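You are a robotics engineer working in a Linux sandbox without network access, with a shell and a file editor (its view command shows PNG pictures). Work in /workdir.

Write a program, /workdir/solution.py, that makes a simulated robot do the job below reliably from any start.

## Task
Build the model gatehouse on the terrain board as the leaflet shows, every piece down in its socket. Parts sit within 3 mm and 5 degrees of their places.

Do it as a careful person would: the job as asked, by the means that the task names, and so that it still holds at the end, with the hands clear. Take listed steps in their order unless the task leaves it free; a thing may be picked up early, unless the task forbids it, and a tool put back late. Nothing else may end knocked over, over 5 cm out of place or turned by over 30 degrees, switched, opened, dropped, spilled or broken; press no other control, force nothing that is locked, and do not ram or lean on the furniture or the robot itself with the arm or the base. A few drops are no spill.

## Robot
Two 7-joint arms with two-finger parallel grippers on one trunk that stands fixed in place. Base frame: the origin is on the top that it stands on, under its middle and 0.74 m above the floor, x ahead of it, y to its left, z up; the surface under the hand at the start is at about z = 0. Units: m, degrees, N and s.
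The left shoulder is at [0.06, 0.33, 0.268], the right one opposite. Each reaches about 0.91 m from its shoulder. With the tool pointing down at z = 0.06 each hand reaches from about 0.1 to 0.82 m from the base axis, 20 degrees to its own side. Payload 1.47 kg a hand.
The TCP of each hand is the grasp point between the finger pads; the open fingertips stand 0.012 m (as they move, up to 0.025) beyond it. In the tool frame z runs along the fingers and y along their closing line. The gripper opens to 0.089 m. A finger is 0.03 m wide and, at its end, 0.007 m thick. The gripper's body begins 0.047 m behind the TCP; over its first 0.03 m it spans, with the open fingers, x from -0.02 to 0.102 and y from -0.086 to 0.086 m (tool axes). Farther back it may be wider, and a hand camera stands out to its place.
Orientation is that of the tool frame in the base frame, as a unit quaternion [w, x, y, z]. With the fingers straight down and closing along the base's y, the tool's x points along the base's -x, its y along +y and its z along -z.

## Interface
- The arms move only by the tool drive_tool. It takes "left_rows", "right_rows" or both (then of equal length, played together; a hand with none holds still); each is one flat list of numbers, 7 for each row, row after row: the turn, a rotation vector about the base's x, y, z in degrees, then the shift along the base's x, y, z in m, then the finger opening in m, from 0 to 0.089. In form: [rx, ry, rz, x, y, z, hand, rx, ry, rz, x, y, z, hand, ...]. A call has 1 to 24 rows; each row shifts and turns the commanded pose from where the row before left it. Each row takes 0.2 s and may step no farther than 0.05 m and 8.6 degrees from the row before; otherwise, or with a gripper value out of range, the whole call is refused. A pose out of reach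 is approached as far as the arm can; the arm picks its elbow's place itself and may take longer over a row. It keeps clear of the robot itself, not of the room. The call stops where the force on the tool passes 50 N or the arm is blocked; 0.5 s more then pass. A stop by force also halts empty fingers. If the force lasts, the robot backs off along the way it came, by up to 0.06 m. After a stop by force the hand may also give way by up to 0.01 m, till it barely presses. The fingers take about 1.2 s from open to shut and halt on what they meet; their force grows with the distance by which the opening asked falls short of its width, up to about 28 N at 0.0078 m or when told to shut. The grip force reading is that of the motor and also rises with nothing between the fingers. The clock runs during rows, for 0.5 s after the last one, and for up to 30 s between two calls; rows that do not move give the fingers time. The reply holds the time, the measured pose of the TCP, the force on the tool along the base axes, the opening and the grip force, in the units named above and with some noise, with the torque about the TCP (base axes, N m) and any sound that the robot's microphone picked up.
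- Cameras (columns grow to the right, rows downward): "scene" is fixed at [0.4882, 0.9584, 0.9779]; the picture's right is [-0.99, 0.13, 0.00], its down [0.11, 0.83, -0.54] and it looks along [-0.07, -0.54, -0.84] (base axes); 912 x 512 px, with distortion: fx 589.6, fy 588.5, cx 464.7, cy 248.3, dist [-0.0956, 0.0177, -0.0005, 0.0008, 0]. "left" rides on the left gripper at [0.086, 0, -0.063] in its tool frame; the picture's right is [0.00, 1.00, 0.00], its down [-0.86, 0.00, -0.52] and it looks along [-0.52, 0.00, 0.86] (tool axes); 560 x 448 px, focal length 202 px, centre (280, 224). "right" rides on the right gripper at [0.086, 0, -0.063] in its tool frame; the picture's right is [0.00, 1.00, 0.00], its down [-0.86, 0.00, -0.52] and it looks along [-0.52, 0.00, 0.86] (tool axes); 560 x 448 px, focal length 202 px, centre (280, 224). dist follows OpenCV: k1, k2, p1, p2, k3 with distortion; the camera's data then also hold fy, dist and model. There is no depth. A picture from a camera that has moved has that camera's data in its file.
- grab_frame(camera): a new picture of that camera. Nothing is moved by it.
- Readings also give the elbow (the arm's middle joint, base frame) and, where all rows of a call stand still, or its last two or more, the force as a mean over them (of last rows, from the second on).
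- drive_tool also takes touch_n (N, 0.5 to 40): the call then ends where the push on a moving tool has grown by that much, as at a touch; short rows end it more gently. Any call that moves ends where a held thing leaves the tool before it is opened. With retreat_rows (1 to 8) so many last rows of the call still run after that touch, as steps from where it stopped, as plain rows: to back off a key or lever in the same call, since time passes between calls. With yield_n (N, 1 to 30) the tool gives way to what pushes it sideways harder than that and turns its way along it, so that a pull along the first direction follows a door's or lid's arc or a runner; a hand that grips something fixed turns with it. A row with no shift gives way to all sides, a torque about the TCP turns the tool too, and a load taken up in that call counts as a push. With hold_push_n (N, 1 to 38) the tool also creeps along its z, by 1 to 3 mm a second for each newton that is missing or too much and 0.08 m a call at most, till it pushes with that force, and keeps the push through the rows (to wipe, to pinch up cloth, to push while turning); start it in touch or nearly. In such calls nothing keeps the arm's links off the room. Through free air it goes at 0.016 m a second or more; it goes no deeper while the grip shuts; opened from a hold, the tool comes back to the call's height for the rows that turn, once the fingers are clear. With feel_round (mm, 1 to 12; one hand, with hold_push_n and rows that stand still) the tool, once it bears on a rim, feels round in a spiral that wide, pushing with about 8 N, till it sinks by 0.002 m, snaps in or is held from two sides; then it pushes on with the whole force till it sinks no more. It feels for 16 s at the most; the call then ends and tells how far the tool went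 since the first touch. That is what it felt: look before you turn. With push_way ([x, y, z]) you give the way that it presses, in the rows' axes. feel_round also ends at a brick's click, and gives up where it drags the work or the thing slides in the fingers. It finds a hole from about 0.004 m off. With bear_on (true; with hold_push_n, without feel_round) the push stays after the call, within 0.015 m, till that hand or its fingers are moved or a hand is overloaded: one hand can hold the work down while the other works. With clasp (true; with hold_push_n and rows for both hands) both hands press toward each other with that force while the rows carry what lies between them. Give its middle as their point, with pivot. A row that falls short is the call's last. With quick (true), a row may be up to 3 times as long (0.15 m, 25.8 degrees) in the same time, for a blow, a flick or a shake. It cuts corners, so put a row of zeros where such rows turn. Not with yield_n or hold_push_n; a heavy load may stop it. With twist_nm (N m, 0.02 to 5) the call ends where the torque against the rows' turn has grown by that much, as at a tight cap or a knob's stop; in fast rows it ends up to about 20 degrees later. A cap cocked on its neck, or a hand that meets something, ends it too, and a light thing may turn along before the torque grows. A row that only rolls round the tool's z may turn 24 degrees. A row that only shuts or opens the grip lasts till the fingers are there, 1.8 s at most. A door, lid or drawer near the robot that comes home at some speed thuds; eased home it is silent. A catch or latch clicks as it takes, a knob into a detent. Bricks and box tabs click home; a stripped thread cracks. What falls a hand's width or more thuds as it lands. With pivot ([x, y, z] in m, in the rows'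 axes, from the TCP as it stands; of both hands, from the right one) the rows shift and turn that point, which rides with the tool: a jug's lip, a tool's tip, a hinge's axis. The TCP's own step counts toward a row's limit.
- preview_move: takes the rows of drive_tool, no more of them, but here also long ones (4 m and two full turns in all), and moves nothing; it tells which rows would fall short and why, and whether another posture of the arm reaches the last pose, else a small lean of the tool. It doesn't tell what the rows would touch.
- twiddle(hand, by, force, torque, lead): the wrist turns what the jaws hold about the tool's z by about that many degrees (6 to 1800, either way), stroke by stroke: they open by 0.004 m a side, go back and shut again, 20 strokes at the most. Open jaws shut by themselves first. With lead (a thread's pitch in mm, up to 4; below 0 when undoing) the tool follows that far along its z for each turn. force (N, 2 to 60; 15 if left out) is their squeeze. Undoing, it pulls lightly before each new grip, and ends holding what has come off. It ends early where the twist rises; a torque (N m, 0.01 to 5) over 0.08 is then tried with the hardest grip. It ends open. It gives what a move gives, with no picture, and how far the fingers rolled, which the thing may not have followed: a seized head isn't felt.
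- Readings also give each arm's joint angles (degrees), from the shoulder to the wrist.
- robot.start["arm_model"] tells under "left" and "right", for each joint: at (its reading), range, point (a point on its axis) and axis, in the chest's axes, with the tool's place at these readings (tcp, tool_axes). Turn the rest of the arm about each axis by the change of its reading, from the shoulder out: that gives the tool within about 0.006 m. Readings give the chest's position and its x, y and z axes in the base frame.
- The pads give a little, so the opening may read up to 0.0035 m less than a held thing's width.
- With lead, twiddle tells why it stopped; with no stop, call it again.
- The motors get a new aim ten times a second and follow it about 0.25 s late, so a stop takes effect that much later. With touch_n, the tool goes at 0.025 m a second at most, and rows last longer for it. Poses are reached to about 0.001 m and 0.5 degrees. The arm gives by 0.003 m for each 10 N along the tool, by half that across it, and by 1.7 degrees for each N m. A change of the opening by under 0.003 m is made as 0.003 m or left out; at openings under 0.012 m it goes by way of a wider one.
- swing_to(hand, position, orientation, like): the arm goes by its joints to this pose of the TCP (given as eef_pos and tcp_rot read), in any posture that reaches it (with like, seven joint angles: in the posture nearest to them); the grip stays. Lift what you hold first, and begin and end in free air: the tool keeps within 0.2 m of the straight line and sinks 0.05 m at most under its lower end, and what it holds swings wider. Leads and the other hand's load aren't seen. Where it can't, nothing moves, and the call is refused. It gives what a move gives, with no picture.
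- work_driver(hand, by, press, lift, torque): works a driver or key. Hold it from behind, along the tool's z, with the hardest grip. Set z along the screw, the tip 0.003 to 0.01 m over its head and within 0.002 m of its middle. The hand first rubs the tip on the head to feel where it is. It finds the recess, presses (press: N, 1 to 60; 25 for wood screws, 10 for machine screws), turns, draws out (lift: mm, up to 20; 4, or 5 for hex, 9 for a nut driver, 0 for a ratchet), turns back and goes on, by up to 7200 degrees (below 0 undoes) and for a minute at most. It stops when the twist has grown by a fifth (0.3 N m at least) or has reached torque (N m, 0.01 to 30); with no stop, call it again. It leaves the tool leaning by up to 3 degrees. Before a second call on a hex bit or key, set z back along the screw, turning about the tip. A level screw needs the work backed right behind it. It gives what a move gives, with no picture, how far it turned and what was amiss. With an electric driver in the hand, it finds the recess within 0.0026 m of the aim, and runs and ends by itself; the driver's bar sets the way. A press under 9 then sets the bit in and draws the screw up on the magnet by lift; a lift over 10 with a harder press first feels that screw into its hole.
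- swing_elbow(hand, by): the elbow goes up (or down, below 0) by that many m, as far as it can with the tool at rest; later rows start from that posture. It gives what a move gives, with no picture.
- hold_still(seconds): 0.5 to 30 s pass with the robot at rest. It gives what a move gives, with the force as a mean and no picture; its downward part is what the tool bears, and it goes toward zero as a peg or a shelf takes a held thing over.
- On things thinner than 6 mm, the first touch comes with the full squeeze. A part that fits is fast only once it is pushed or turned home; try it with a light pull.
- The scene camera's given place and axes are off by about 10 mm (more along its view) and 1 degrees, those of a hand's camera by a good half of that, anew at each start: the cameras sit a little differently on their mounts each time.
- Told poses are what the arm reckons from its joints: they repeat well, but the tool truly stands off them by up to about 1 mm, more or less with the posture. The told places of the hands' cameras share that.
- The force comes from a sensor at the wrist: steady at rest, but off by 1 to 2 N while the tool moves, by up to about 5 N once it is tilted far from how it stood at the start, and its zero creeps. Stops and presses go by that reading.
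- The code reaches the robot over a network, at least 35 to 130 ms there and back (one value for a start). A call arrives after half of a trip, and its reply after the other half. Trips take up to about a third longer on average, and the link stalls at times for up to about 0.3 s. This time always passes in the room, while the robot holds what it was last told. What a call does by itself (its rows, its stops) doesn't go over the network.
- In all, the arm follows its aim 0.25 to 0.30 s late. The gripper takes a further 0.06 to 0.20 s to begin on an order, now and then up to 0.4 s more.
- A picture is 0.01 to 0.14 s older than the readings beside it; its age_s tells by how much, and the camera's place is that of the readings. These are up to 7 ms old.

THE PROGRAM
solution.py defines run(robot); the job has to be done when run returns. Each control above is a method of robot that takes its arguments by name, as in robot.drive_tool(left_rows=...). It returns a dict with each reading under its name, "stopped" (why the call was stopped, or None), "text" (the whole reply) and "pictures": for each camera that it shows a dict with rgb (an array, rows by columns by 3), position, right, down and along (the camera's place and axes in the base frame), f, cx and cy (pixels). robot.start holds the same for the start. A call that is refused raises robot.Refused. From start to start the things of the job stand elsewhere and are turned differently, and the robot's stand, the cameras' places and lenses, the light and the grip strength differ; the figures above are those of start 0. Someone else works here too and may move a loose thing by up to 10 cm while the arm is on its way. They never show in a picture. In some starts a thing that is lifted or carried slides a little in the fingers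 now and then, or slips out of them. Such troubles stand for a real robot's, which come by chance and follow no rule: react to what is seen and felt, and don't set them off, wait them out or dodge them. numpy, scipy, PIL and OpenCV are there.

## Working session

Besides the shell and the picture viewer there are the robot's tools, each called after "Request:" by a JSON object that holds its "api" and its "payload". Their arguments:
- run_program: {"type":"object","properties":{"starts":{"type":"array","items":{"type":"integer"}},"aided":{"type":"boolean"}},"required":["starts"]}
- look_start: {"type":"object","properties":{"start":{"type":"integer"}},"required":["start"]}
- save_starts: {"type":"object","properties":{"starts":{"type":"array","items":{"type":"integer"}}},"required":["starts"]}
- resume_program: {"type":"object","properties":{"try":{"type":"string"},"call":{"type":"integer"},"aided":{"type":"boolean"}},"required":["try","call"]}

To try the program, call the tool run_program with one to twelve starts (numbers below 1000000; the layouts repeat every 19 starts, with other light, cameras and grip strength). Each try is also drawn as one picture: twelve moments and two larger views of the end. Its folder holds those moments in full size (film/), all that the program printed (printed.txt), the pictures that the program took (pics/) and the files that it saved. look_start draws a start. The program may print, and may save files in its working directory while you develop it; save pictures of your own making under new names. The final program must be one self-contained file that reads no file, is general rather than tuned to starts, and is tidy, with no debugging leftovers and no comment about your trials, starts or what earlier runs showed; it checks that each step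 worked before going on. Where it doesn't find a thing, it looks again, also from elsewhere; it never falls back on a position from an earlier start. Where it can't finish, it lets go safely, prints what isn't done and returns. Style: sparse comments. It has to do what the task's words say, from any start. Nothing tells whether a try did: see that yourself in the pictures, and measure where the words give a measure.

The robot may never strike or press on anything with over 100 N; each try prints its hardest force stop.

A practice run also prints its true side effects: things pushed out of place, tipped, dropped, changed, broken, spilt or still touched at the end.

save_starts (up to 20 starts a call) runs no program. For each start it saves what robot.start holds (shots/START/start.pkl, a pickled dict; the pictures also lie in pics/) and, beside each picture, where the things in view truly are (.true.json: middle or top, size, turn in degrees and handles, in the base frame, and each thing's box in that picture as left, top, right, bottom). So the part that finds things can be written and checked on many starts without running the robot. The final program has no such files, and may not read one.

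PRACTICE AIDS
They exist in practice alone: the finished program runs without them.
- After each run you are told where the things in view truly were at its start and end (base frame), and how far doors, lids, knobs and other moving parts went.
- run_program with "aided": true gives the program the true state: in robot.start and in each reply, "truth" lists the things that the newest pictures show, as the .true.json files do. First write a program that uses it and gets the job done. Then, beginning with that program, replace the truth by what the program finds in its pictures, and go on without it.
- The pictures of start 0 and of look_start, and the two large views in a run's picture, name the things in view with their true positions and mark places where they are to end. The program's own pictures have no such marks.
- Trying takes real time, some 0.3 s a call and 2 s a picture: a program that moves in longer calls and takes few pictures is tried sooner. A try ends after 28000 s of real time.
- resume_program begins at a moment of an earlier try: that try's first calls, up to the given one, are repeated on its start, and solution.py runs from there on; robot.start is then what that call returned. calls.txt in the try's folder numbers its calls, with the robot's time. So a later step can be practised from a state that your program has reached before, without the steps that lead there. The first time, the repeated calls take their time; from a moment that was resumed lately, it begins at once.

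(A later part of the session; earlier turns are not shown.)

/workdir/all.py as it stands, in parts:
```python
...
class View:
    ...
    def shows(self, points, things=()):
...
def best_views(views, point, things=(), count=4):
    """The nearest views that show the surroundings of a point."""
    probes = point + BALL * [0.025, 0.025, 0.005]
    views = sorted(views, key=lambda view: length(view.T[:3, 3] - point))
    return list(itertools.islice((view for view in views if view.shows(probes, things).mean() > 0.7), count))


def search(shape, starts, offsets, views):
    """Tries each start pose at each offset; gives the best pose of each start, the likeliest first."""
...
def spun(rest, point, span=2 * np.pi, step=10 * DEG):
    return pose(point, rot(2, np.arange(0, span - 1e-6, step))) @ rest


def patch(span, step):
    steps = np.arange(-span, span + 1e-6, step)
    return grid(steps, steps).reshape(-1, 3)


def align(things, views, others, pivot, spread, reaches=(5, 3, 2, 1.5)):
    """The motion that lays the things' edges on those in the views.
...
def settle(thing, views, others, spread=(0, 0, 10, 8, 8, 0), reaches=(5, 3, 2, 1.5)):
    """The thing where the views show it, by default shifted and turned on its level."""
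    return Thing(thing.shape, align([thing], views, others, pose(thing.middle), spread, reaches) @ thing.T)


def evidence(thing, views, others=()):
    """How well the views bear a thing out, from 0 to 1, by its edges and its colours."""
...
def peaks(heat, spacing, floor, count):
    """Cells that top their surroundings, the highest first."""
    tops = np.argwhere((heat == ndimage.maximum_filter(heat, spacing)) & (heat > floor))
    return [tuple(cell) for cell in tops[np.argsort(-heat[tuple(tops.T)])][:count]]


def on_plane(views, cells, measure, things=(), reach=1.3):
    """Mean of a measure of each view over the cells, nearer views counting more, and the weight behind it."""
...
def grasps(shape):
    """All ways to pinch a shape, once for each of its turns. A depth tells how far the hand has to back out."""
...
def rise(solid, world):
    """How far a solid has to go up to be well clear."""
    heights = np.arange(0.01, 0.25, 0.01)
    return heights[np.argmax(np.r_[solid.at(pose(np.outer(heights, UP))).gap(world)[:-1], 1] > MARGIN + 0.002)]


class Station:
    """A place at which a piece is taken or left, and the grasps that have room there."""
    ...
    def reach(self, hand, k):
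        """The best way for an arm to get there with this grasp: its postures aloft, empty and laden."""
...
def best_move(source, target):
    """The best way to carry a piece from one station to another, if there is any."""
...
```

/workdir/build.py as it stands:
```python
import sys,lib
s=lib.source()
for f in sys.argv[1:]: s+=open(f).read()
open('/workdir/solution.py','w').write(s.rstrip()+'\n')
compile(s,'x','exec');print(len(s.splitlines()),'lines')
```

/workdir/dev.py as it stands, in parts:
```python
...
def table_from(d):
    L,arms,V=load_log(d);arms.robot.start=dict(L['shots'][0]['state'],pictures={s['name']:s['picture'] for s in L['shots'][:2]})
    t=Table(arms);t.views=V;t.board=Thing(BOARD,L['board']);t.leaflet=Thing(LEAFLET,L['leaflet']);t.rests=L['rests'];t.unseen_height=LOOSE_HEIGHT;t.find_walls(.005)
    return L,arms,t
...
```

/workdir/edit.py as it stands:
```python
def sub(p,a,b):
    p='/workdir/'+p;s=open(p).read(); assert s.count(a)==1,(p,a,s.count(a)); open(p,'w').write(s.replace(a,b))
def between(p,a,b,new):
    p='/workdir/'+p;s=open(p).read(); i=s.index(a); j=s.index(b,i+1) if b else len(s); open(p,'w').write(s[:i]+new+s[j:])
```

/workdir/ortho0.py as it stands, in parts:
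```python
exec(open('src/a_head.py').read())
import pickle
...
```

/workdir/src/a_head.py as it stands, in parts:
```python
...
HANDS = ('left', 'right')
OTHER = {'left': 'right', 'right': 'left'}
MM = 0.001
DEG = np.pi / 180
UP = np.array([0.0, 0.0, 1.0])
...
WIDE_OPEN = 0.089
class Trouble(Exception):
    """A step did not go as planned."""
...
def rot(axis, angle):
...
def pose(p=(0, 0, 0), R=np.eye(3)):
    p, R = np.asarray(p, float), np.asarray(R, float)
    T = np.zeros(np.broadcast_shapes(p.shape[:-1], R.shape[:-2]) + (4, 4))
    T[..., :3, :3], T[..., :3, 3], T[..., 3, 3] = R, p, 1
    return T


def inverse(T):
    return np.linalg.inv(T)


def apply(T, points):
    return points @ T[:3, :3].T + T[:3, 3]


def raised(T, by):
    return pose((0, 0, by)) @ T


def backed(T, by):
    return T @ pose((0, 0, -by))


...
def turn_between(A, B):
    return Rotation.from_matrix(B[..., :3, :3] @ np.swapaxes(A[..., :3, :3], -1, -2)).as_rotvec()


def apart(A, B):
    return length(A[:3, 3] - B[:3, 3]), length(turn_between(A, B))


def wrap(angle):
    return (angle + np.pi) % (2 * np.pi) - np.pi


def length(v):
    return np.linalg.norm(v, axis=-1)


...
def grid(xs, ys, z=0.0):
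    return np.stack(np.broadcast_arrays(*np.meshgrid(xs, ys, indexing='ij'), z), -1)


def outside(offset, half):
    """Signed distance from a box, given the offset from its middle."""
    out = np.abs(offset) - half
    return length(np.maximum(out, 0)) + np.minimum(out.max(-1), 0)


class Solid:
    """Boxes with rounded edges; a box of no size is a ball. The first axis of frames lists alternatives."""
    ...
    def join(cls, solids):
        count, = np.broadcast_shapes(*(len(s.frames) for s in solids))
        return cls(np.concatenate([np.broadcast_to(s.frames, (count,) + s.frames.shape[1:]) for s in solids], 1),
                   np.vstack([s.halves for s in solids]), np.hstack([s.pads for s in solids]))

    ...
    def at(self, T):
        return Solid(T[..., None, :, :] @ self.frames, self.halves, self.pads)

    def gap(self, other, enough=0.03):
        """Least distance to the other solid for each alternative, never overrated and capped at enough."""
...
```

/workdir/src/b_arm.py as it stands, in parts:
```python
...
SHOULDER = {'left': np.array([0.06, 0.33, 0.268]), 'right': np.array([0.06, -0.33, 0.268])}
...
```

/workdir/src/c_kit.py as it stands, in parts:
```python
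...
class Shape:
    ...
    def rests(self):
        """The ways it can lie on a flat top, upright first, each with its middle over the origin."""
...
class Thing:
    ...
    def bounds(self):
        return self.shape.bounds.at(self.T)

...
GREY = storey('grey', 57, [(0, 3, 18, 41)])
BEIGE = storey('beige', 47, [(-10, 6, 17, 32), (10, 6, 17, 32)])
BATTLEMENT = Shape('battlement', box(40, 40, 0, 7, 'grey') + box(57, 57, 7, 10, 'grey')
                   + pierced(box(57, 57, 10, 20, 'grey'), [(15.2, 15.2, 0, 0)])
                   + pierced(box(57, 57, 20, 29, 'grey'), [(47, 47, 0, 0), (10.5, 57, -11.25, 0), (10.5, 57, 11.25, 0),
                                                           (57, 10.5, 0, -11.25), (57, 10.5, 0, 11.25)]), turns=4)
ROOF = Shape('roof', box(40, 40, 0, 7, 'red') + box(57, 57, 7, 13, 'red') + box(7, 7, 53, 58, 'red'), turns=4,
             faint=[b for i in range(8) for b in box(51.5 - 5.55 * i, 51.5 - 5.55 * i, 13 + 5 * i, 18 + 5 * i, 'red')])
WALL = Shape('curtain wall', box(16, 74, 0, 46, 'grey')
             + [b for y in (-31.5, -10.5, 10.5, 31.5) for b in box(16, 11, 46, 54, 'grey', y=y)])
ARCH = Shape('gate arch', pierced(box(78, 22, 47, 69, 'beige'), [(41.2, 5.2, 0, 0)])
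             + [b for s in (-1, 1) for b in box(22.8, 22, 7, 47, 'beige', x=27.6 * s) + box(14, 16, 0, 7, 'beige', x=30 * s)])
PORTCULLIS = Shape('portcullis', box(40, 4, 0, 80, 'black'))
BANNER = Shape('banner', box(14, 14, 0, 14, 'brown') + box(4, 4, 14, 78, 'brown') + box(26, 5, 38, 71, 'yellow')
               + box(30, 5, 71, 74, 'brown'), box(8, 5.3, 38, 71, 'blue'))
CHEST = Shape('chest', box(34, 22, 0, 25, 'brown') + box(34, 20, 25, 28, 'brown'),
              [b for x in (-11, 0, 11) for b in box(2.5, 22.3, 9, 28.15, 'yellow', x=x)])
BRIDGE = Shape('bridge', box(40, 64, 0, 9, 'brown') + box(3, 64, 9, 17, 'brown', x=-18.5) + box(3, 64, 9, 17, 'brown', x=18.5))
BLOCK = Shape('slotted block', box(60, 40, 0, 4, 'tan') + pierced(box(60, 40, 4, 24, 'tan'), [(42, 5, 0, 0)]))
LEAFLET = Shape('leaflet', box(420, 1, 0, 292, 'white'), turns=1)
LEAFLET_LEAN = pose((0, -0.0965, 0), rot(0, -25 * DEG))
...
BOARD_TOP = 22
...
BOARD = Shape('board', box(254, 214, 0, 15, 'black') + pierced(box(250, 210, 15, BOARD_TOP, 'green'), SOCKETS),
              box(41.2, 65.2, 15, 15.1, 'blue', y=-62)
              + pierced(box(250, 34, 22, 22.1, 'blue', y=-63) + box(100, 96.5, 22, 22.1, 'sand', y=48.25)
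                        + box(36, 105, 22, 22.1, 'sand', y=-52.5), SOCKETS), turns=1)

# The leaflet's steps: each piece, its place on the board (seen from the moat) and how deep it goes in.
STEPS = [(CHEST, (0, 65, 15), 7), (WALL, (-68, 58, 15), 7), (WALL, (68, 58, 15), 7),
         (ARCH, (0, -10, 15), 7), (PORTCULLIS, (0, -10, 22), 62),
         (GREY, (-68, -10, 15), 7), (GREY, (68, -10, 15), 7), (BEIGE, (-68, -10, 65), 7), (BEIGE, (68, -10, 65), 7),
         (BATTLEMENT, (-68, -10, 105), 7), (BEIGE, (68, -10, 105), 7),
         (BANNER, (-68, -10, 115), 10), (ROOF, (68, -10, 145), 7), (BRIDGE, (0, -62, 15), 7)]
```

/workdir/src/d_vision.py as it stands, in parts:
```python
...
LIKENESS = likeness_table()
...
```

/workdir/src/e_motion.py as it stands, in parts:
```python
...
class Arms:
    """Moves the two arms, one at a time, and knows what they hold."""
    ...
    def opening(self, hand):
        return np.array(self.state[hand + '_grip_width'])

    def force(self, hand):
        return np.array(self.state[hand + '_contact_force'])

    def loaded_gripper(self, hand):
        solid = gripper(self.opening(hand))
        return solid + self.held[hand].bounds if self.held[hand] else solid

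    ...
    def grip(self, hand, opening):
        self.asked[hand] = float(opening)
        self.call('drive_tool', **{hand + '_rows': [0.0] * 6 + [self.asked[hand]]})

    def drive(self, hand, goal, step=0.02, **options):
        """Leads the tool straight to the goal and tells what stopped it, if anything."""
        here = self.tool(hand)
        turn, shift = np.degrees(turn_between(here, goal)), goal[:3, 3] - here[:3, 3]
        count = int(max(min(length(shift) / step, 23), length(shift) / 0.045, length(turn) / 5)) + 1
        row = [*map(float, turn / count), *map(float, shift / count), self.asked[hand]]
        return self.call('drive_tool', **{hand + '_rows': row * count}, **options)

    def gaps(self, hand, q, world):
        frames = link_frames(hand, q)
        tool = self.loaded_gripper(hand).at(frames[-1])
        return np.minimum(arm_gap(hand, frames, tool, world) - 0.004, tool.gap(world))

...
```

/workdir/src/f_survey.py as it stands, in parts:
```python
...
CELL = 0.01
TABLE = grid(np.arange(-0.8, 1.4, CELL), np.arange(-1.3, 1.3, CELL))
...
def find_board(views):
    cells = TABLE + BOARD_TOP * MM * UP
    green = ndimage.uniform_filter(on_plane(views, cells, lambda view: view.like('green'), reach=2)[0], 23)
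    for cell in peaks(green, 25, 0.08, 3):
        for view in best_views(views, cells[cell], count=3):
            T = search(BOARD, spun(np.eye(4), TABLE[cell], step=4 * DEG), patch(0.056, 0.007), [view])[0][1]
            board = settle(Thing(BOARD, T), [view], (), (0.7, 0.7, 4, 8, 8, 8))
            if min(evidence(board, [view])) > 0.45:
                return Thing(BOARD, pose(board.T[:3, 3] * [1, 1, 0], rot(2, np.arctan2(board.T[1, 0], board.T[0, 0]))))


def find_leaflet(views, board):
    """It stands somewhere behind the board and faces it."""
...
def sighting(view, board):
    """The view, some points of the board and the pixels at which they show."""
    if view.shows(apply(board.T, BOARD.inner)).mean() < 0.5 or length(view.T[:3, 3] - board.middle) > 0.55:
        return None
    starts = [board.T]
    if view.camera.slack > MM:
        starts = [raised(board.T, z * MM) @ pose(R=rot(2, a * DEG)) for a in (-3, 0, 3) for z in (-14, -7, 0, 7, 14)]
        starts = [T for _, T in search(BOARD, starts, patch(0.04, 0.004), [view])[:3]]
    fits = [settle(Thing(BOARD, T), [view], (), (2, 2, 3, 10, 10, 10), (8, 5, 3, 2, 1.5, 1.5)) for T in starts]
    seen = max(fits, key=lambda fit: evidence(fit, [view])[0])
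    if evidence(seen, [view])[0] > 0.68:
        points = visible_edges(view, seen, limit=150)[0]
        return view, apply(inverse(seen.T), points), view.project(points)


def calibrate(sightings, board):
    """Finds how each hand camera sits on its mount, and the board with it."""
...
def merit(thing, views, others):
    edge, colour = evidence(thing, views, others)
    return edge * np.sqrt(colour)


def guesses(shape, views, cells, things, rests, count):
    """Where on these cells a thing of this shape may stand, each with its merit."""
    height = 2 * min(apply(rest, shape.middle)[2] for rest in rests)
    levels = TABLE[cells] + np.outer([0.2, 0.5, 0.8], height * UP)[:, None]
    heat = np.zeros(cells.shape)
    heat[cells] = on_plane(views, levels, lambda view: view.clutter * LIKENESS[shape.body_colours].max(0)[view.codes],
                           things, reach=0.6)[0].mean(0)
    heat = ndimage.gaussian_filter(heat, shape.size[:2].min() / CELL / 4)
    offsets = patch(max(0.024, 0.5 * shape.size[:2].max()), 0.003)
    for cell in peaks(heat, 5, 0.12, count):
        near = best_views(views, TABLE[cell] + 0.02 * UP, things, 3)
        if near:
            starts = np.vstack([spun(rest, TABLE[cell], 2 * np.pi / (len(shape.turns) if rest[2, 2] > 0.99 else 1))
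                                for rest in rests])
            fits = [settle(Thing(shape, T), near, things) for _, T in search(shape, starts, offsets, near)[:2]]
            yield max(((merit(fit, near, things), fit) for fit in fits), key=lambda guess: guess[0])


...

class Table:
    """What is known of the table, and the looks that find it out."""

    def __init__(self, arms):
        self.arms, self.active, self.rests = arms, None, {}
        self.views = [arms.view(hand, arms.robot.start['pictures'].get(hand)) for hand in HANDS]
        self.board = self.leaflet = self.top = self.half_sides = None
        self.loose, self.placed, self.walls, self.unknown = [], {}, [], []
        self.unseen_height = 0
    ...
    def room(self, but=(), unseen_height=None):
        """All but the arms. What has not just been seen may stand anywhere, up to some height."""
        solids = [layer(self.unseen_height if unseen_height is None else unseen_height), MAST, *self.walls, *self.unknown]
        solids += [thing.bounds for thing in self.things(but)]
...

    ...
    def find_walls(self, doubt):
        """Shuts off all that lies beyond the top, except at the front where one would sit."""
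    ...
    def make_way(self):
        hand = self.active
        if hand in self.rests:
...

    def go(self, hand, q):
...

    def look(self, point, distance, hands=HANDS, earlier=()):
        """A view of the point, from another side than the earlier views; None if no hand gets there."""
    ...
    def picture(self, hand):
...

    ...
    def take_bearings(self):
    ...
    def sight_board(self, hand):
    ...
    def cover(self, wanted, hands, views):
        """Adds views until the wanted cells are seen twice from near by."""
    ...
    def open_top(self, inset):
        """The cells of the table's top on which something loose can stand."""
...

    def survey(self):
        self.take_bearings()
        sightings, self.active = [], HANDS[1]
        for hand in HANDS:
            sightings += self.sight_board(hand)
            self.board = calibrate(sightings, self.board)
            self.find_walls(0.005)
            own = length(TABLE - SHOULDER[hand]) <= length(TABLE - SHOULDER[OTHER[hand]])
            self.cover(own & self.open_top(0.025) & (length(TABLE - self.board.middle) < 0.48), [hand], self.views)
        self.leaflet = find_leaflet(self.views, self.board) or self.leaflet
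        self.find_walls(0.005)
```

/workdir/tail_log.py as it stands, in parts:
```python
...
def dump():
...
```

```bash
cd /workdir && python3 - <<'E'
from edit import *
sub('src/a_head.py',"    return np.linalg.norm(v, axis=-1)","    return np.sqrt(np.einsum('...i,...i', v, v))")
sub('src/a_head.py',"def wrap(angle):",'''def level(T):
    """The pose with its tilt taken out."""
    return pose(T[:3, 3], rot(2, np.arctan2(T[1, 0] - T[0, 1], T[0, 0] + T[1, 1])))


def wrap(angle):''')
between('src/c_kit.py',"# The leaflet's steps",None,'''# The leaflet's steps: each piece, its place on the board (seen from the moat) and how deep it goes in.
Step = namedtuple('Step', 'shape place depth')
STEPS = [Step(shape, pose(np.array(place) * MM), depth * MM) for shape, place, depth in [
    (CHEST, (0, 65, 15), 7), (WALL, (-68, 58, 15), 7), (WALL, (68, 58, 15), 7),
    (ARCH, (0, -10, 15), 7), (PORTCULLIS, (0, -10, 22), 62),
    (GREY, (-68, -10, 15), 7), (GREY, (68, -10, 15), 7), (BEIGE, (-68, -10, 65), 7), (BEIGE, (68, -10, 65), 7),
    (BATTLEMENT, (-68, -10, 105), 7), (BEIGE, (68, -10, 105), 7),
    (BANNER, (-68, -10, 115), 10), (ROOF, (68, -10, 145), 7), (BRIDGE, (0, -62, 15), 7)]]
''')
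F='src/f_survey.py'
sub(F,"return Thing(BOARD, pose(board.T[:3, 3] * [1, 1, 0], rot(2, np.arctan2(board.T[1, 0], board.T[0, 0]))))","return Thing(BOARD, raised(level(board.T), -board.T[2, 3]))")
between(F,'def guesses(','class Table:','''def heat_map(views, ground, cells, measure, heights, things):
    heat = np.zeros(cells.shape)
    heat[cells] = on_plane(views, ground[cells] + np.outer(heights, UP)[:, None], measure, things, reach=0.6)[0].mean(0)
    return heat


def guesses(shape, rests, views, ground, cells, things, count):
    """Where on these cells of the ground a thing of this shape may rest, each with its merit."""
    height = 2 * min(apply(rest, shape.middle)[2] for rest in rests)
    heat = heat_map(views, ground, cells, lambda view: view.clutter * LIKENESS[shape.body_colours].max(0)[view.codes],
                    np.multiply([0.2, 0.5, 0.8], height), things)
    offsets = patch(max(0.024, 0.5 * shape.size[:2].max()), 0.003)
    for cell in peaks(ndimage.gaussian_filter(heat, shape.size[:2].min() / CELL / 4), 5, 0.12, count):
        near = best_views(views, ground[cell] + height / 2 * UP, things, 3)
        for rest in rests if near else ():
            starts = spun(rest, ground[cell], 2 * np.pi / (len(shape.turns) if abs(rest[2, 2]) > 0.99 else 1))
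            for _, T in search(shape, starts, offsets, near)[:2]:
                fit = settle(Thing(shape, T), near, things)
                yield merit(fit, near, things), fit


def overlaps(thing, others):
    return any(thing.bounds.gap(other.bounds) < -4 * MM and thing.shape.solid.at(thing.T).gap(other.shape.solid.at(other.T)) < -4 * MM
               for other in others)


def beside(things, distance):
    """The cells of the table that lie within a distance of the things."""
    near = np.zeros(TABLE.shape[:2], bool)
    for thing in things:
        near |= outside(apply(inverse(thing.T), TABLE + thing.middle[2] * UP) - thing.shape.middle, thing.shape.size / 2) < distance
    return near


def sort_out(wanted, views, cells, things):
    """The upright things of the wanted shapes that the views show."""
    wanted, found = list(wanted), []
    for floor in (0.55, 0.45, 0.4):
        options = [guess for shape in dict.fromkeys(wanted) for guess in guesses(
            shape, shape.rests[:1], views, TABLE, cells & ~beside(found, 0.008), things + found, 3 + 2 * wanted.count(shape))]
        for worth, thing in sorted(options, key=lambda guess: -guess[0]):
            if worth > floor and thing.shape in wanted and not overlaps(thing, things + found):
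                wanted.remove(thing.shape)
                found.append(thing)
    return found


''')
between(F,'    def survey(',None,'''    def survey(self):
        self.take_bearings()
        sightings, self.active = [], HANDS[1]
        for hand in HANDS:
            sightings += self.sight_board(hand)
            self.board = calibrate(sightings, self.board)
            self.find_walls(0.005)
            own = length(TABLE - SHOULDER[hand]) <= length(TABLE - SHOULDER[OTHER[hand]])
            self.cover(own & self.open_top(0.025) & (length(TABLE - self.board.middle) < 0.48), [hand], self.views)
        self.board = calibrate(list(filter(None, (sighting(view, self.board) for view in self.views))), self.board)
        self.leaflet = find_leaflet(self.views, self.board) or self.leaflet
        self.find_walls(0.005)
        self.take_stock()

    def take_stock(self):
        cells = self.open_top(0.015) & (length(TABLE - self.board.middle) < 0.6)
        missing = [step.shape for step in STEPS if step.shape is not PORTCULLIS] + [BLOCK]
        for _ in range(3):
            found = sort_out(missing, self.views, cells & ~beside(self.loose, 0.008), self.things())
            self.loose += found
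            for thing in found:
                if self.confirm(thing):
                    missing.remove(thing.shape)
                else:
                    self.loose.remove(thing)
            self.note_unknown()
            if not missing:
                break
            for solid in sorted(self.unknown, key=lambda solid: length(solid.frames[0, 0, :3, 3] - self.board.middle))[:3]:
                point = solid.frames[0, 0, :3, 3]
                self.views += filter(None, [self.look(point, 0.22, earlier=best_views(self.views, point, count=2))])
        for block in [thing for thing in self.loose if thing.shape is BLOCK]:
            self.loose.append(Thing(PORTCULLIS, block.T @ IN_BLOCK))
        self.note_unknown()

    def confirm(self, thing):
        """Looks closer at a thing unless the views leave no doubt."""
        others = self.things([thing])
        near = best_views(self.views, thing.middle, others, 3)
        if len(near) > 1 and length(near[1].T[:3, 3] - thing.middle) < 0.45 and merit(thing, near, others) > 0.53:
            return True
        view = self.look(thing.middle, 0.2, earlier=near[:1])
        self.views += filter(None, [view])
        return not view or self.sees(thing, view)

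    def note_unknown(self):
        """Marks what else stands on the table."""
        cells = self.open_top(0.025) & ~beside(self.loose, 0.02)
        heat = heat_map(self.views, TABLE, cells, lambda view: view.clutter, [0.005, 0.02], self.things())
        labels, count = ndimage.label(ndimage.binary_opening(heat > 0.7, np.ones((3, 3))))
        self.unknown = []
        for k in range(count):
            middle, sides, angle = cv2.minAreaRect(TABLE[labels == k + 1][:, :2].astype(np.float32))
            self.unknown.append(Solid(pose((*middle, 0.025), rot(2, angle * DEG))[None], np.r_[np.add(sides, 0.02), 0.05] / 2))

    def sees(self, thing, view, floor=0.45):
        """Whether the view shows the thing about where it was; if so, its place is brought up to date."""
        others, pivot = self.things([thing]), pose(thing.middle)
        starts = pivot @ pose(R=rot(2, np.arange(-8, 9, 4) * DEG)) @ inverse(pivot) @ thing.T
        fits = [settle(Thing(thing.shape, T), [view], others)
                for T in (thing.T, search(thing.shape, starts, patch(0.009, 0.0015), [view])[0][1])]
        worth, fit = max(((merit(fit, [view], others), fit) for fit in fits), key=lambda guess: guess[0])
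        if worth > floor:
            thing.T = fit.T
        return worth > floor

    def seek(self, shape, point):
        """Looks for a thing in widening circles round a point, however it lies."""
        ground = TABLE + beside([self.board], 0)[..., None] * BOARD_TOP * MM * UP
        top, views = self.open_top(0) | beside([self.board], 0.01), []
        for radius in (0.05, 0.14, 0.25, 0.45, 0.8):
            self.cover(top & (length(TABLE - point * [1, 1, 0]) < radius), HANDS, views)
            cells = top & (length(TABLE - point * [1, 1, 0]) < radius + 0.1) & ~beside(self.loose, 0)
            things = self.things([self.board])
            options = [guess for guess in guesses(shape, shape.rests, views, ground, cells, things, 3 + int(5 * radius))
                       if not overlaps(guess[1], things)]
            worth, thing = max(options, key=lambda guess: guess[0], default=(0, None))
            if worth > 0.45:
                self.unknown = [solid for solid in self.unknown if solid.gap(thing.bounds) > 0.005]
                self.loose.append(thing)
                return thing
        raise Trouble(f'a {shape.name} was not found')
''')
sub('src/c_kit.py',"LEAFLET = Shape","IN_BLOCK = pose((0, 0, 4 * MM))\nLEAFLET = Shape")
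sub(F,"if view.camera.slack > MM:","if view.camera.slack > MM:")
E
cat > src/h_build.py <<'E'


# ---------------------------------------------------------------- building

class Builder:
    def __init__(self, robot):
        self.arms = Arms(robot)
        self.table = Table(self.arms)

    def seat(self, n):
        """Where piece n belongs, given how the piece that bears it sits."""
        host = self.host(n)
        if host is None:
            return self.table.board.T @ STEPS[n].place
        return self.table.placed[host].T @ inverse(STEPS[host].place) @ STEPS[n].place

    @staticmethod
    def host(n):
        return max((k for k in range(n) if np.allclose(STEPS[k].place[:2, 3], STEPS[n].place[:2, 3])), default=None)

    def plan(self, n):
        """A move that brings a piece to its socket, or else to a spot from which it gets there."""
        table, shape = self.table, STEPS[n].shape
        pieces = [thing for thing in table.loose if thing.shape is shape] or [table.seek(shape, table.board.middle)]
        socket = Station(table, Thing(shape, self.seat(n)), [], RELEASE)
        sources = [Station(table, piece, [piece], LEEWAY) for piece in pieces]
        moves = list(filter(None, (best_move(source, socket) for source in sources)))
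        if moves:
            return min(moves, key=lambda move: move.cost), True
        raise Trouble(f'there is no way to take the {shape.name}')

    def check_round(self, piece, view):
        """Makes sure that the piece and its neighbours are still where they were."""
        table = self.table
        near = [thing for thing in table.loose if thing is not piece and length(thing.middle - piece.middle) < 0.2
                and view.shows(apply(thing.T, thing.shape.inner), table.things([thing])).mean() > 0.8]
        gone = [thing for thing in near if not table.sees(thing, view, 0.25)] + [piece] * (not table.sees(piece, view, 0.4))
        for thing in gone:
            table.loose.remove(thing)
            self.lost.append(thing)
        if gone:
            raise Trouble(f'the {gone[-1].shape.name} is not where it was')

    def approach(self, hand, goal, step=0.02, touch=5):
        if self.arms.drive(hand, goal, step, touch_n=touch):
            raise Trouble('the hand met something')

    def withdraw(self, hand, depth=0.0):
        arms = self.arms
        away = backed(arms.tool(hand), depth)
        if depth:
            arms.drive(hand, away)
        arms.drive(hand, raised(away, rise(arms.loaded_gripper(hand).at(away), self.table.room())), 0.03)

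    def take(self, move):
        arms, table, hand, source = self.arms, self.table, move.hand, move.source
        piece, (grasp, width, depth, *_) = source.piece, (a[move.take] for a in source.grasps)
        arms.grip(hand, WIDE_OPEN)
        table.go(hand, source.reach(hand, move.take).empty)
        self.check_round(piece, table.picture(hand))
        arms.grip(hand, source.openings[move.take])
        self.approach(hand, backed(piece.T @ grasp, depth))
        self.check_round(piece, table.picture(hand))
        arms.settle(hand, backed(piece.T @ grasp, depth))
        self.approach(hand, piece.T @ grasp, 0.004, 4)
        arms.grip(hand, 0)
        if abs(arms.opening(hand) - width) > 0.0035:
            arms.grip(hand, source.openings[move.take])
            raise Trouble(f'the fingers did not close on the {piece.shape.name} as they should')
        table.loose.remove(piece)
        arms.held[hand], arms.grasped = Thing(piece.shape, inverse(source.grasps.tools[move.leave])), width
        self.withdraw(hand)

    def see_held(self, hand, view):
        """Finds how the piece sits in the fingers now."""
        held, tool = self.arms.held[hand], self.arms.tool(hand)
        slides = grid(*[np.arange(-12, 12.1, 1.5) * MM] * 2).reshape(-1, 3)[:, [0, 2, 1]] @ tool[:3, :3].T
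        starts = tool @ pose(R=rot(1, np.arange(-20, 21, 4) * DEG)) @ held.T
        fits = [Thing(held.shape, T) for T in (tool @ held.T, search(held.shape, starts, slides, [view])[0][1])]
        fits = [Thing(held.shape, align([fit], [view], (), tool, (0.5, 3, 0.7, 3, 1.5, 3)) @ fit.T) for fit in fits]
        fit = fits[int(merit(fits[1], [view], ()) > merit(fits[0], [view], ()) + 0.03)]
        held.T = inverse(tool) @ fit.T
        return fit

    def see_model(self, view, point, others):
        """Brings the model's place up to date and gives what remains of its offset in this view."""
        model = [self.table.board, *self.table.placed.values()]
        pivot = pose(point)
        motion = align(model, [view], self.table.loose + others, pivot, (0.4, 0.4, 2, 4, 4, 1.5), (8, 5, 3, 2, 1.5))
        seen = motion @ pivot
        flat = raised(level(seen), point[2] - seen[2, 3]) @ inverse(pivot)
        for thing in model:
            thing.T = flat @ thing.T
        return motion @ inverse(flat)

    def aim(self, n, hand):
        """The tool's pose with the held piece in its socket, as a picture from here has it."""
        table, view = self.table, self.table.picture(hand)
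        held = self.see_held(hand, view)
        rim = raised(self.seat(n), STEPS[n].depth)[:3, 3]
        rest = self.see_model(view, rim, [held])
        seat = rest @ self.seat(n)
        if (host := table.placed.get(self.host(n))):
            seen = Thing(host.shape, rest @ host.T)
            seat = align([seen], [view], table.things([host]) + [held], pose(rim), (0, 0, 1, 1, 1, 0.5), (3, 2, 1.5)) @ seat
        return raised(level(raised(seat, STEPS[n].depth)), -STEPS[n].depth) @ inverse(self.arms.held[hand].T)

    def insert(self, n, hand):
        arms, depth = self.arms, STEPS[n].depth
        seated = self.aim(n, hand)
        arms.settle(hand, raised(seated, arms.tool(hand)[2, 3] - seated[2, 3]))
        self.approach(hand, raised(seated, depth + 0.005))
        for _ in range(3):
            seated = self.aim(n, hand)
            arms.settle(hand, raised(seated, depth + 0.004))
            arms.drive(hand, raised(seated, -MM), 0.0015, touch_n=3)
            if arms.tool(hand)[2, 3] - seated[2, 3] < 0.003:
                return
            arms.drive(hand, raised(seated, depth + 0.005))
        raise Trouble(f'the {STEPS[n].shape.name} does not go into its socket')

    def place(self, n, move):
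        arms, table, hand = self.arms, self.table, move.hand
        table.go(hand, move.target.reach(hand, move.leave).laden)
        self.insert(n, hand)
        table.placed[n], arms.held[hand] = Thing(STEPS[n].shape, self.seat(n)), None
        arms.grip(hand, move.target.openings[move.leave])
        self.withdraw(hand, move.target.grasps.depths[move.leave])
        self.verify(n, table.picture(hand))

    def verify(self, n, view):
        piece = self.table.placed[n]
        rest = self.see_model(view, piece.middle, [])
        others = self.table.things([piece])
        fit = settle(Thing(piece.shape, rest @ piece.T), [view], others, (0, 0, 1.5, 1, 1, 0), (3, 2, 1.5))
        return merit(fit, [view], others)

    def build(self):
        self.lost = []
        self.table.survey()
        for n in range(len(STEPS)):
            move, final = self.plan(n)
            self.take(move)
            self.place(n, move)
        self.table.make_way()
E
python3 - <<'E'
from edit import *
sub('src/e_motion.py','    def gaps(self','''    def settle(self, hand, goal):
        for _ in range(3):
            distance, angle = apart(self.tool(hand), goal)
            if distance < 0.35 * MM and angle < 0.3 * DEG:
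                break
            self.drive(hand, goal, 0.01)

    def gaps(self''')
E
cat > tail_dbg.py <<'E'

# ---- development harness
import pickle, time, traceback
LOG = {'shots': [], 'notes': []}
LINES = []
def note(*a):
    LINES.append(' '.join(str(x) for x in a))
def mm(v): return np.round(np.asarray(v) * 1000, 1).tolist()
def dg(v): return np.round(np.degrees(v), 1).tolist()
_view, _call, _drive = Arms.view, Arms.call, Arms.drive
BUILDER = [None]
def snapshot():
    b = BUILDER[0]
    if not b: return None
    t = b.table
    return dict(board=t.board and t.board.T, leaflet=t.leaflet and t.leaflet.T, loose=[(x.shape.name, x.T) for x in t.loose], placed={k: x.T for k, x in t.placed.items()})
def _logged_view(self, name, picture=None):
    truth = self.state.get('truth')
    if picture is None:
        reply = self.robot.grab_frame(camera=name); picture = reply['pictures'][name]; truth = reply.get('truth')
    view = _view(self, name, picture)
    view.number = len(LOG['shots'])
    note('  picture', view.number, name)
    LOG['shots'].append(dict(name=name, picture=picture, truth=truth, fix=self.cameras[name].fix.copy(), world=snapshot(),
                             held={h: t and (t.shape.name, t.T) for h, t in self.held.items()},
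                             state={k: v for k, v in self.state.items() if k not in ('pictures', 'arm_model', 'truth')}))
    return view
Arms.view = _logged_view
CALLS = [0]
def _logged_call(self, control, **a):
    CALLS[0] += 1
    try:
        return _call(self, control, **a)
    except Trouble as e:
        note('  !call', control, e); raise
    finally:
        if control == 'swing_to' and self.state['stopped']: note('  swing stopped', self.state['stopped'])
Arms.call = _logged_call
def _logged_drive(self, hand, goal, *a, **k):
    before = self.tool(hand)
    stopped = _drive(self, hand, goal, *a, **k)
    T = self.tool(hand)
    note('  drive', mm(goal[:3, 3] - before[:3, 3]), 'miss', mm(T[:3, 3] - goal[:3, 3]), dg(turn_between(goal, T)), 'F', self.force(hand).round(1).tolist(), 'w', mm(self.opening(hand)), stopped[:40])
    return stopped
Arms.drive = _logged_drive
def spy(cls, name, tell):
    old = getattr(cls, name)
    def new(self, *a, **k):
        try:
            out = old(self, *a, **k)
        except Exception as e:
            note('!', name, type(e).__name__, e); raise
        try:
            text = tell(self, out, *a)
        except Exception as e:
            text = f'{name} spy {e!r}'
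        if text: note(text)
        return out
    setattr(cls, name, new)
def _plan(b, out, n):
    m = out[0]; g = m.source.grasps.tools[m.take]
    return f'STEP {n} {STEPS[n].shape.name} t={b.arms.state["time_s"]:.0f} {m.hand} cost {m.cost:.1f} at {m.source.piece.middle.round(2).tolist()} grasp {mm(g[:3,3])} z {g[:3,2].round(2).tolist()} final {out[1]}'
spy(Builder, 'plan', _plan)
_see_held = Builder.see_held
def _logged_held(b, hand, view):
    before = b.arms.held[hand].T.copy(); fit = _see_held(b, hand, view); D = b.arms.held[hand].T @ inverse(before)
    note('  held moved', mm(D[:3, 3]), dg(turn_between(np.eye(4), D)), 'ev', np.round(evidence(fit, [view]), 2).tolist())
    return fit
Builder.see_held = _logged_held
_sees = Table.sees
def _logged_sees(t, thing, view, *a):
    before = thing.T.copy(); ok = _sees(t, thing, view, *a)
    worth = merit(thing, [view], t.things([thing]))
    if not ok or worth < .5 or not a or a[0] > .3: note('  sees', thing.shape.name, ok, mm(thing.T[:3, 3] - before[:3, 3]), dg(turn_between(before, thing.T)[2]), round(worth, 2))
    return ok
Table.sees = _logged_sees
_see_model = Builder.see_model
def _logged_model(b, view, point, others):
    before = b.table.board.T.copy(); rest = _see_model(b, view, point, others); D = b.table.board.T @ inverse(before)
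    note('  model moved', mm(apply(D, point) - point), dg(turn_between(np.eye(4), D)[2]), 'rest', mm(apply(rest, point) - point), dg(turn_between(np.eye(4), rest)), 'ev', round(evidence(Thing(BOARD, rest @ b.table.board.T), [view], b.table.things([b.table.board]) + others)[0], 2))
    return rest
Builder.see_model = _logged_model
spy(Builder, 'verify', lambda b, out, *a: f'  verified {out}')
spy(Table, 'take_stock', lambda t, out: f'stock {len(t.loose)} unknown {[(s.frames[0,0,:2,3].round(2).tolist(), (s.halves[0,:2]*2).round(2).tolist()) for s in t.unknown]}')
spy(Table, 'seek', lambda t, out, *a: f'  found {out.shape.name} {out.middle.round(3).tolist()} up {out.T[2,:3].round(2).tolist()}')
def finish(b, t0):
    t = b.table
    LOG.update(board=t.board and t.board.T, leaflet=t.leaflet and t.leaflet.T, fix={k: c.fix for k, c in b.arms.cameras.items()}, top=t.top, half=t.half_sides, rests=t.rests, world=snapshot())
    print('placed', len(t.placed), 'views', len(LOG['shots']), 'calls', CALLS[0], 'time', b.arms.state['time_s'], 'real', round(time.time() - t0), 'cpu', round(time.process_time()))
    pickle.dump(LOG, open('log.pkl', 'wb')); open('notes.txt', 'w').write('\n'.join(LINES) + '\n')
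def run(robot):
    t0 = time.time()
    b = BUILDER[0] = Builder(robot)
    try:
        b.build()
    except Exception:
        print(traceback.format_exc()[-600:])
    finish(b, t0)
E
python3 build.py tail_dbg.py && cat > t19.py <<'E'
from dev import *
L,arms,t=table_from('runs/008_start0');t.look=lambda *a,**k:print('look',a[0].round(2));t0=time.time();t.take_stock();print([x.shape.name for x in t.loose],[(s.frames[0,0,:2,3].round(2),s.halves[0].round(3)) for s in t.unknown],time.time()-t0)
E
python3 t19.py
```

```text
1561 lines
['grey storey', 'battlement', 'curtain wall', 'grey storey', 'beige storey', 'banner', 'gate arch', 'beige storey', 'slotted block', 'bridge', 'beige storey', 'curtain wall', 'roof', 'chest', 'portcullis'] [(array([ 0.19, -0.35]), array([0.078, 0.062, 0.025])), (array([ 0.38, -0.31]), array([0.081, 0.074, 0.025])), (array([ 0.5 , -0.05]), array([0.052, 0.024, 0.025])), (array([0.56, 0.  ]), array([0.02 , 0.02 , 0.025]))] 17.189114093780518
```

```bash
cd /workdir && python3 - <<'E'
from edit import *
sub('src/f_survey.py',"cells = self.open_top(0.025) & ~beside(self.loose, 0.02)","cells = self.open_top(0.05) & ~beside(self.loose, 0.02)")
E
python3 build.py tail_dbg.py
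```

```text
1561 lines
```

Request:
{"api": "run_program", "payload": {"starts": [4], "aided": true}}

```text
start 4: the program ran to its end; ended at 346 s after 229 calls; force stops 0; side effects: gh wall0 is still touched; picture: runs/009_start4/film.png
truly, at the start (base frame, m): grey tower storey middle [0.513, 0.578, 0.029], turned -2.0 degrees; grey tower storey middle [0.529, 0.035, 0.029], turned -26.0 degrees; beige tower storey middle [0.374, 0.537, 0.024], turned 67.0 degrees; beige tower storey middle [0.13, 0.073, 0.024], turned -125.0 degrees; beige tower storey middle [0.362, 0.033, 0.024], turned -2.0 degrees; battlement middle [0.14, 0.453, 0.015], turned -80.0 degrees; yellow banner middle [0.493, 0.494, 0.039], turned 31.0 degrees; red roof middle [0.577, -0.062, 0.029], turned 3.0 degrees; gate arch middle [0.475, 0.41, 0.035], turned -42.0 degrees; portcullis middle [0.284, 0.559, 0.044], turned -90.0 degrees; curtain wall middle [0.286, 0.452, 0.027], turned 71.0 degrees; curtain wall middle [0.485, 0.253, 0.027], turned 9.0 degrees; wooden bridge middle [0.427, -0.231, 0.009], turned -107.0 degrees; treasure chest middle [0.485, -0.07, 0.014], turned 9.0 degrees; slotted block middle [0.285, 0.559, 0.012], turned -90.0 degrees; gatehouse leaflet middle [0.679, 0.256, 0.133], turned -89.0 degrees
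truly, at the end (base frame, m): grey tower storey middle [0.513, 0.578, 0.029], turned -2.0 degrees; grey tower storey middle [0.529, 0.035, 0.029], turned -26.0 degrees; beige tower storey middle [0.13, 0.073, 0.024], turned -125.0 degrees; beige tower storey middle [0.362, 0.033, 0.024], turned -2.0 degrees; battlement middle [0.14, 0.453, 0.015], turned -80.0 degrees; yellow banner middle [0.493, 0.494, 0.039], turned 31.0 degrees; red roof middle [0.577, -0.062, 0.029], turned 3.0 degrees; gate arch middle [0.475, 0.41, 0.035], turned -42.0 degrees; curtain wall middle [0.369, 0.182, 0.052], turned 90.0 degrees; curtain wall middle [0.373, 0.318, 0.041], turned 90.0 degrees; wooden bridge middle [0.427, -0.231, 0.009], turned -107.0 degrees; treasure chest middle [0.38, 0.25, 0.028], turned -90.0 degrees; terrain board middle [0.315, 0.25, 0.011], turned -90.0 degrees; gatehouse leaflet middle [0.679, 0.256, 0.133], turned -89.0 degrees
Traceback (most recent call last):
  File "solution.py", line 1558, in run
    b.build()
    ~~~~~~~^^
  File "solution.py", line 1462, in build
    self.place(n, move)
    ~~~~~~~~~~^^^^^^^^^
  File "solution.py", line 1443, in place
    self.insert(n, hand)
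    ~~~~~~~~~~~^^^^^^^^^
  File "solution.py", line 1438, in insert
    raise Trouble(f'the {STEPS[n].shape.name} does not go into its socket')
<run_path>.Trouble: the curtain wall does not go into its socket

placed 2 views 46 calls 185 time 345.9 real 293 cpu 40
```

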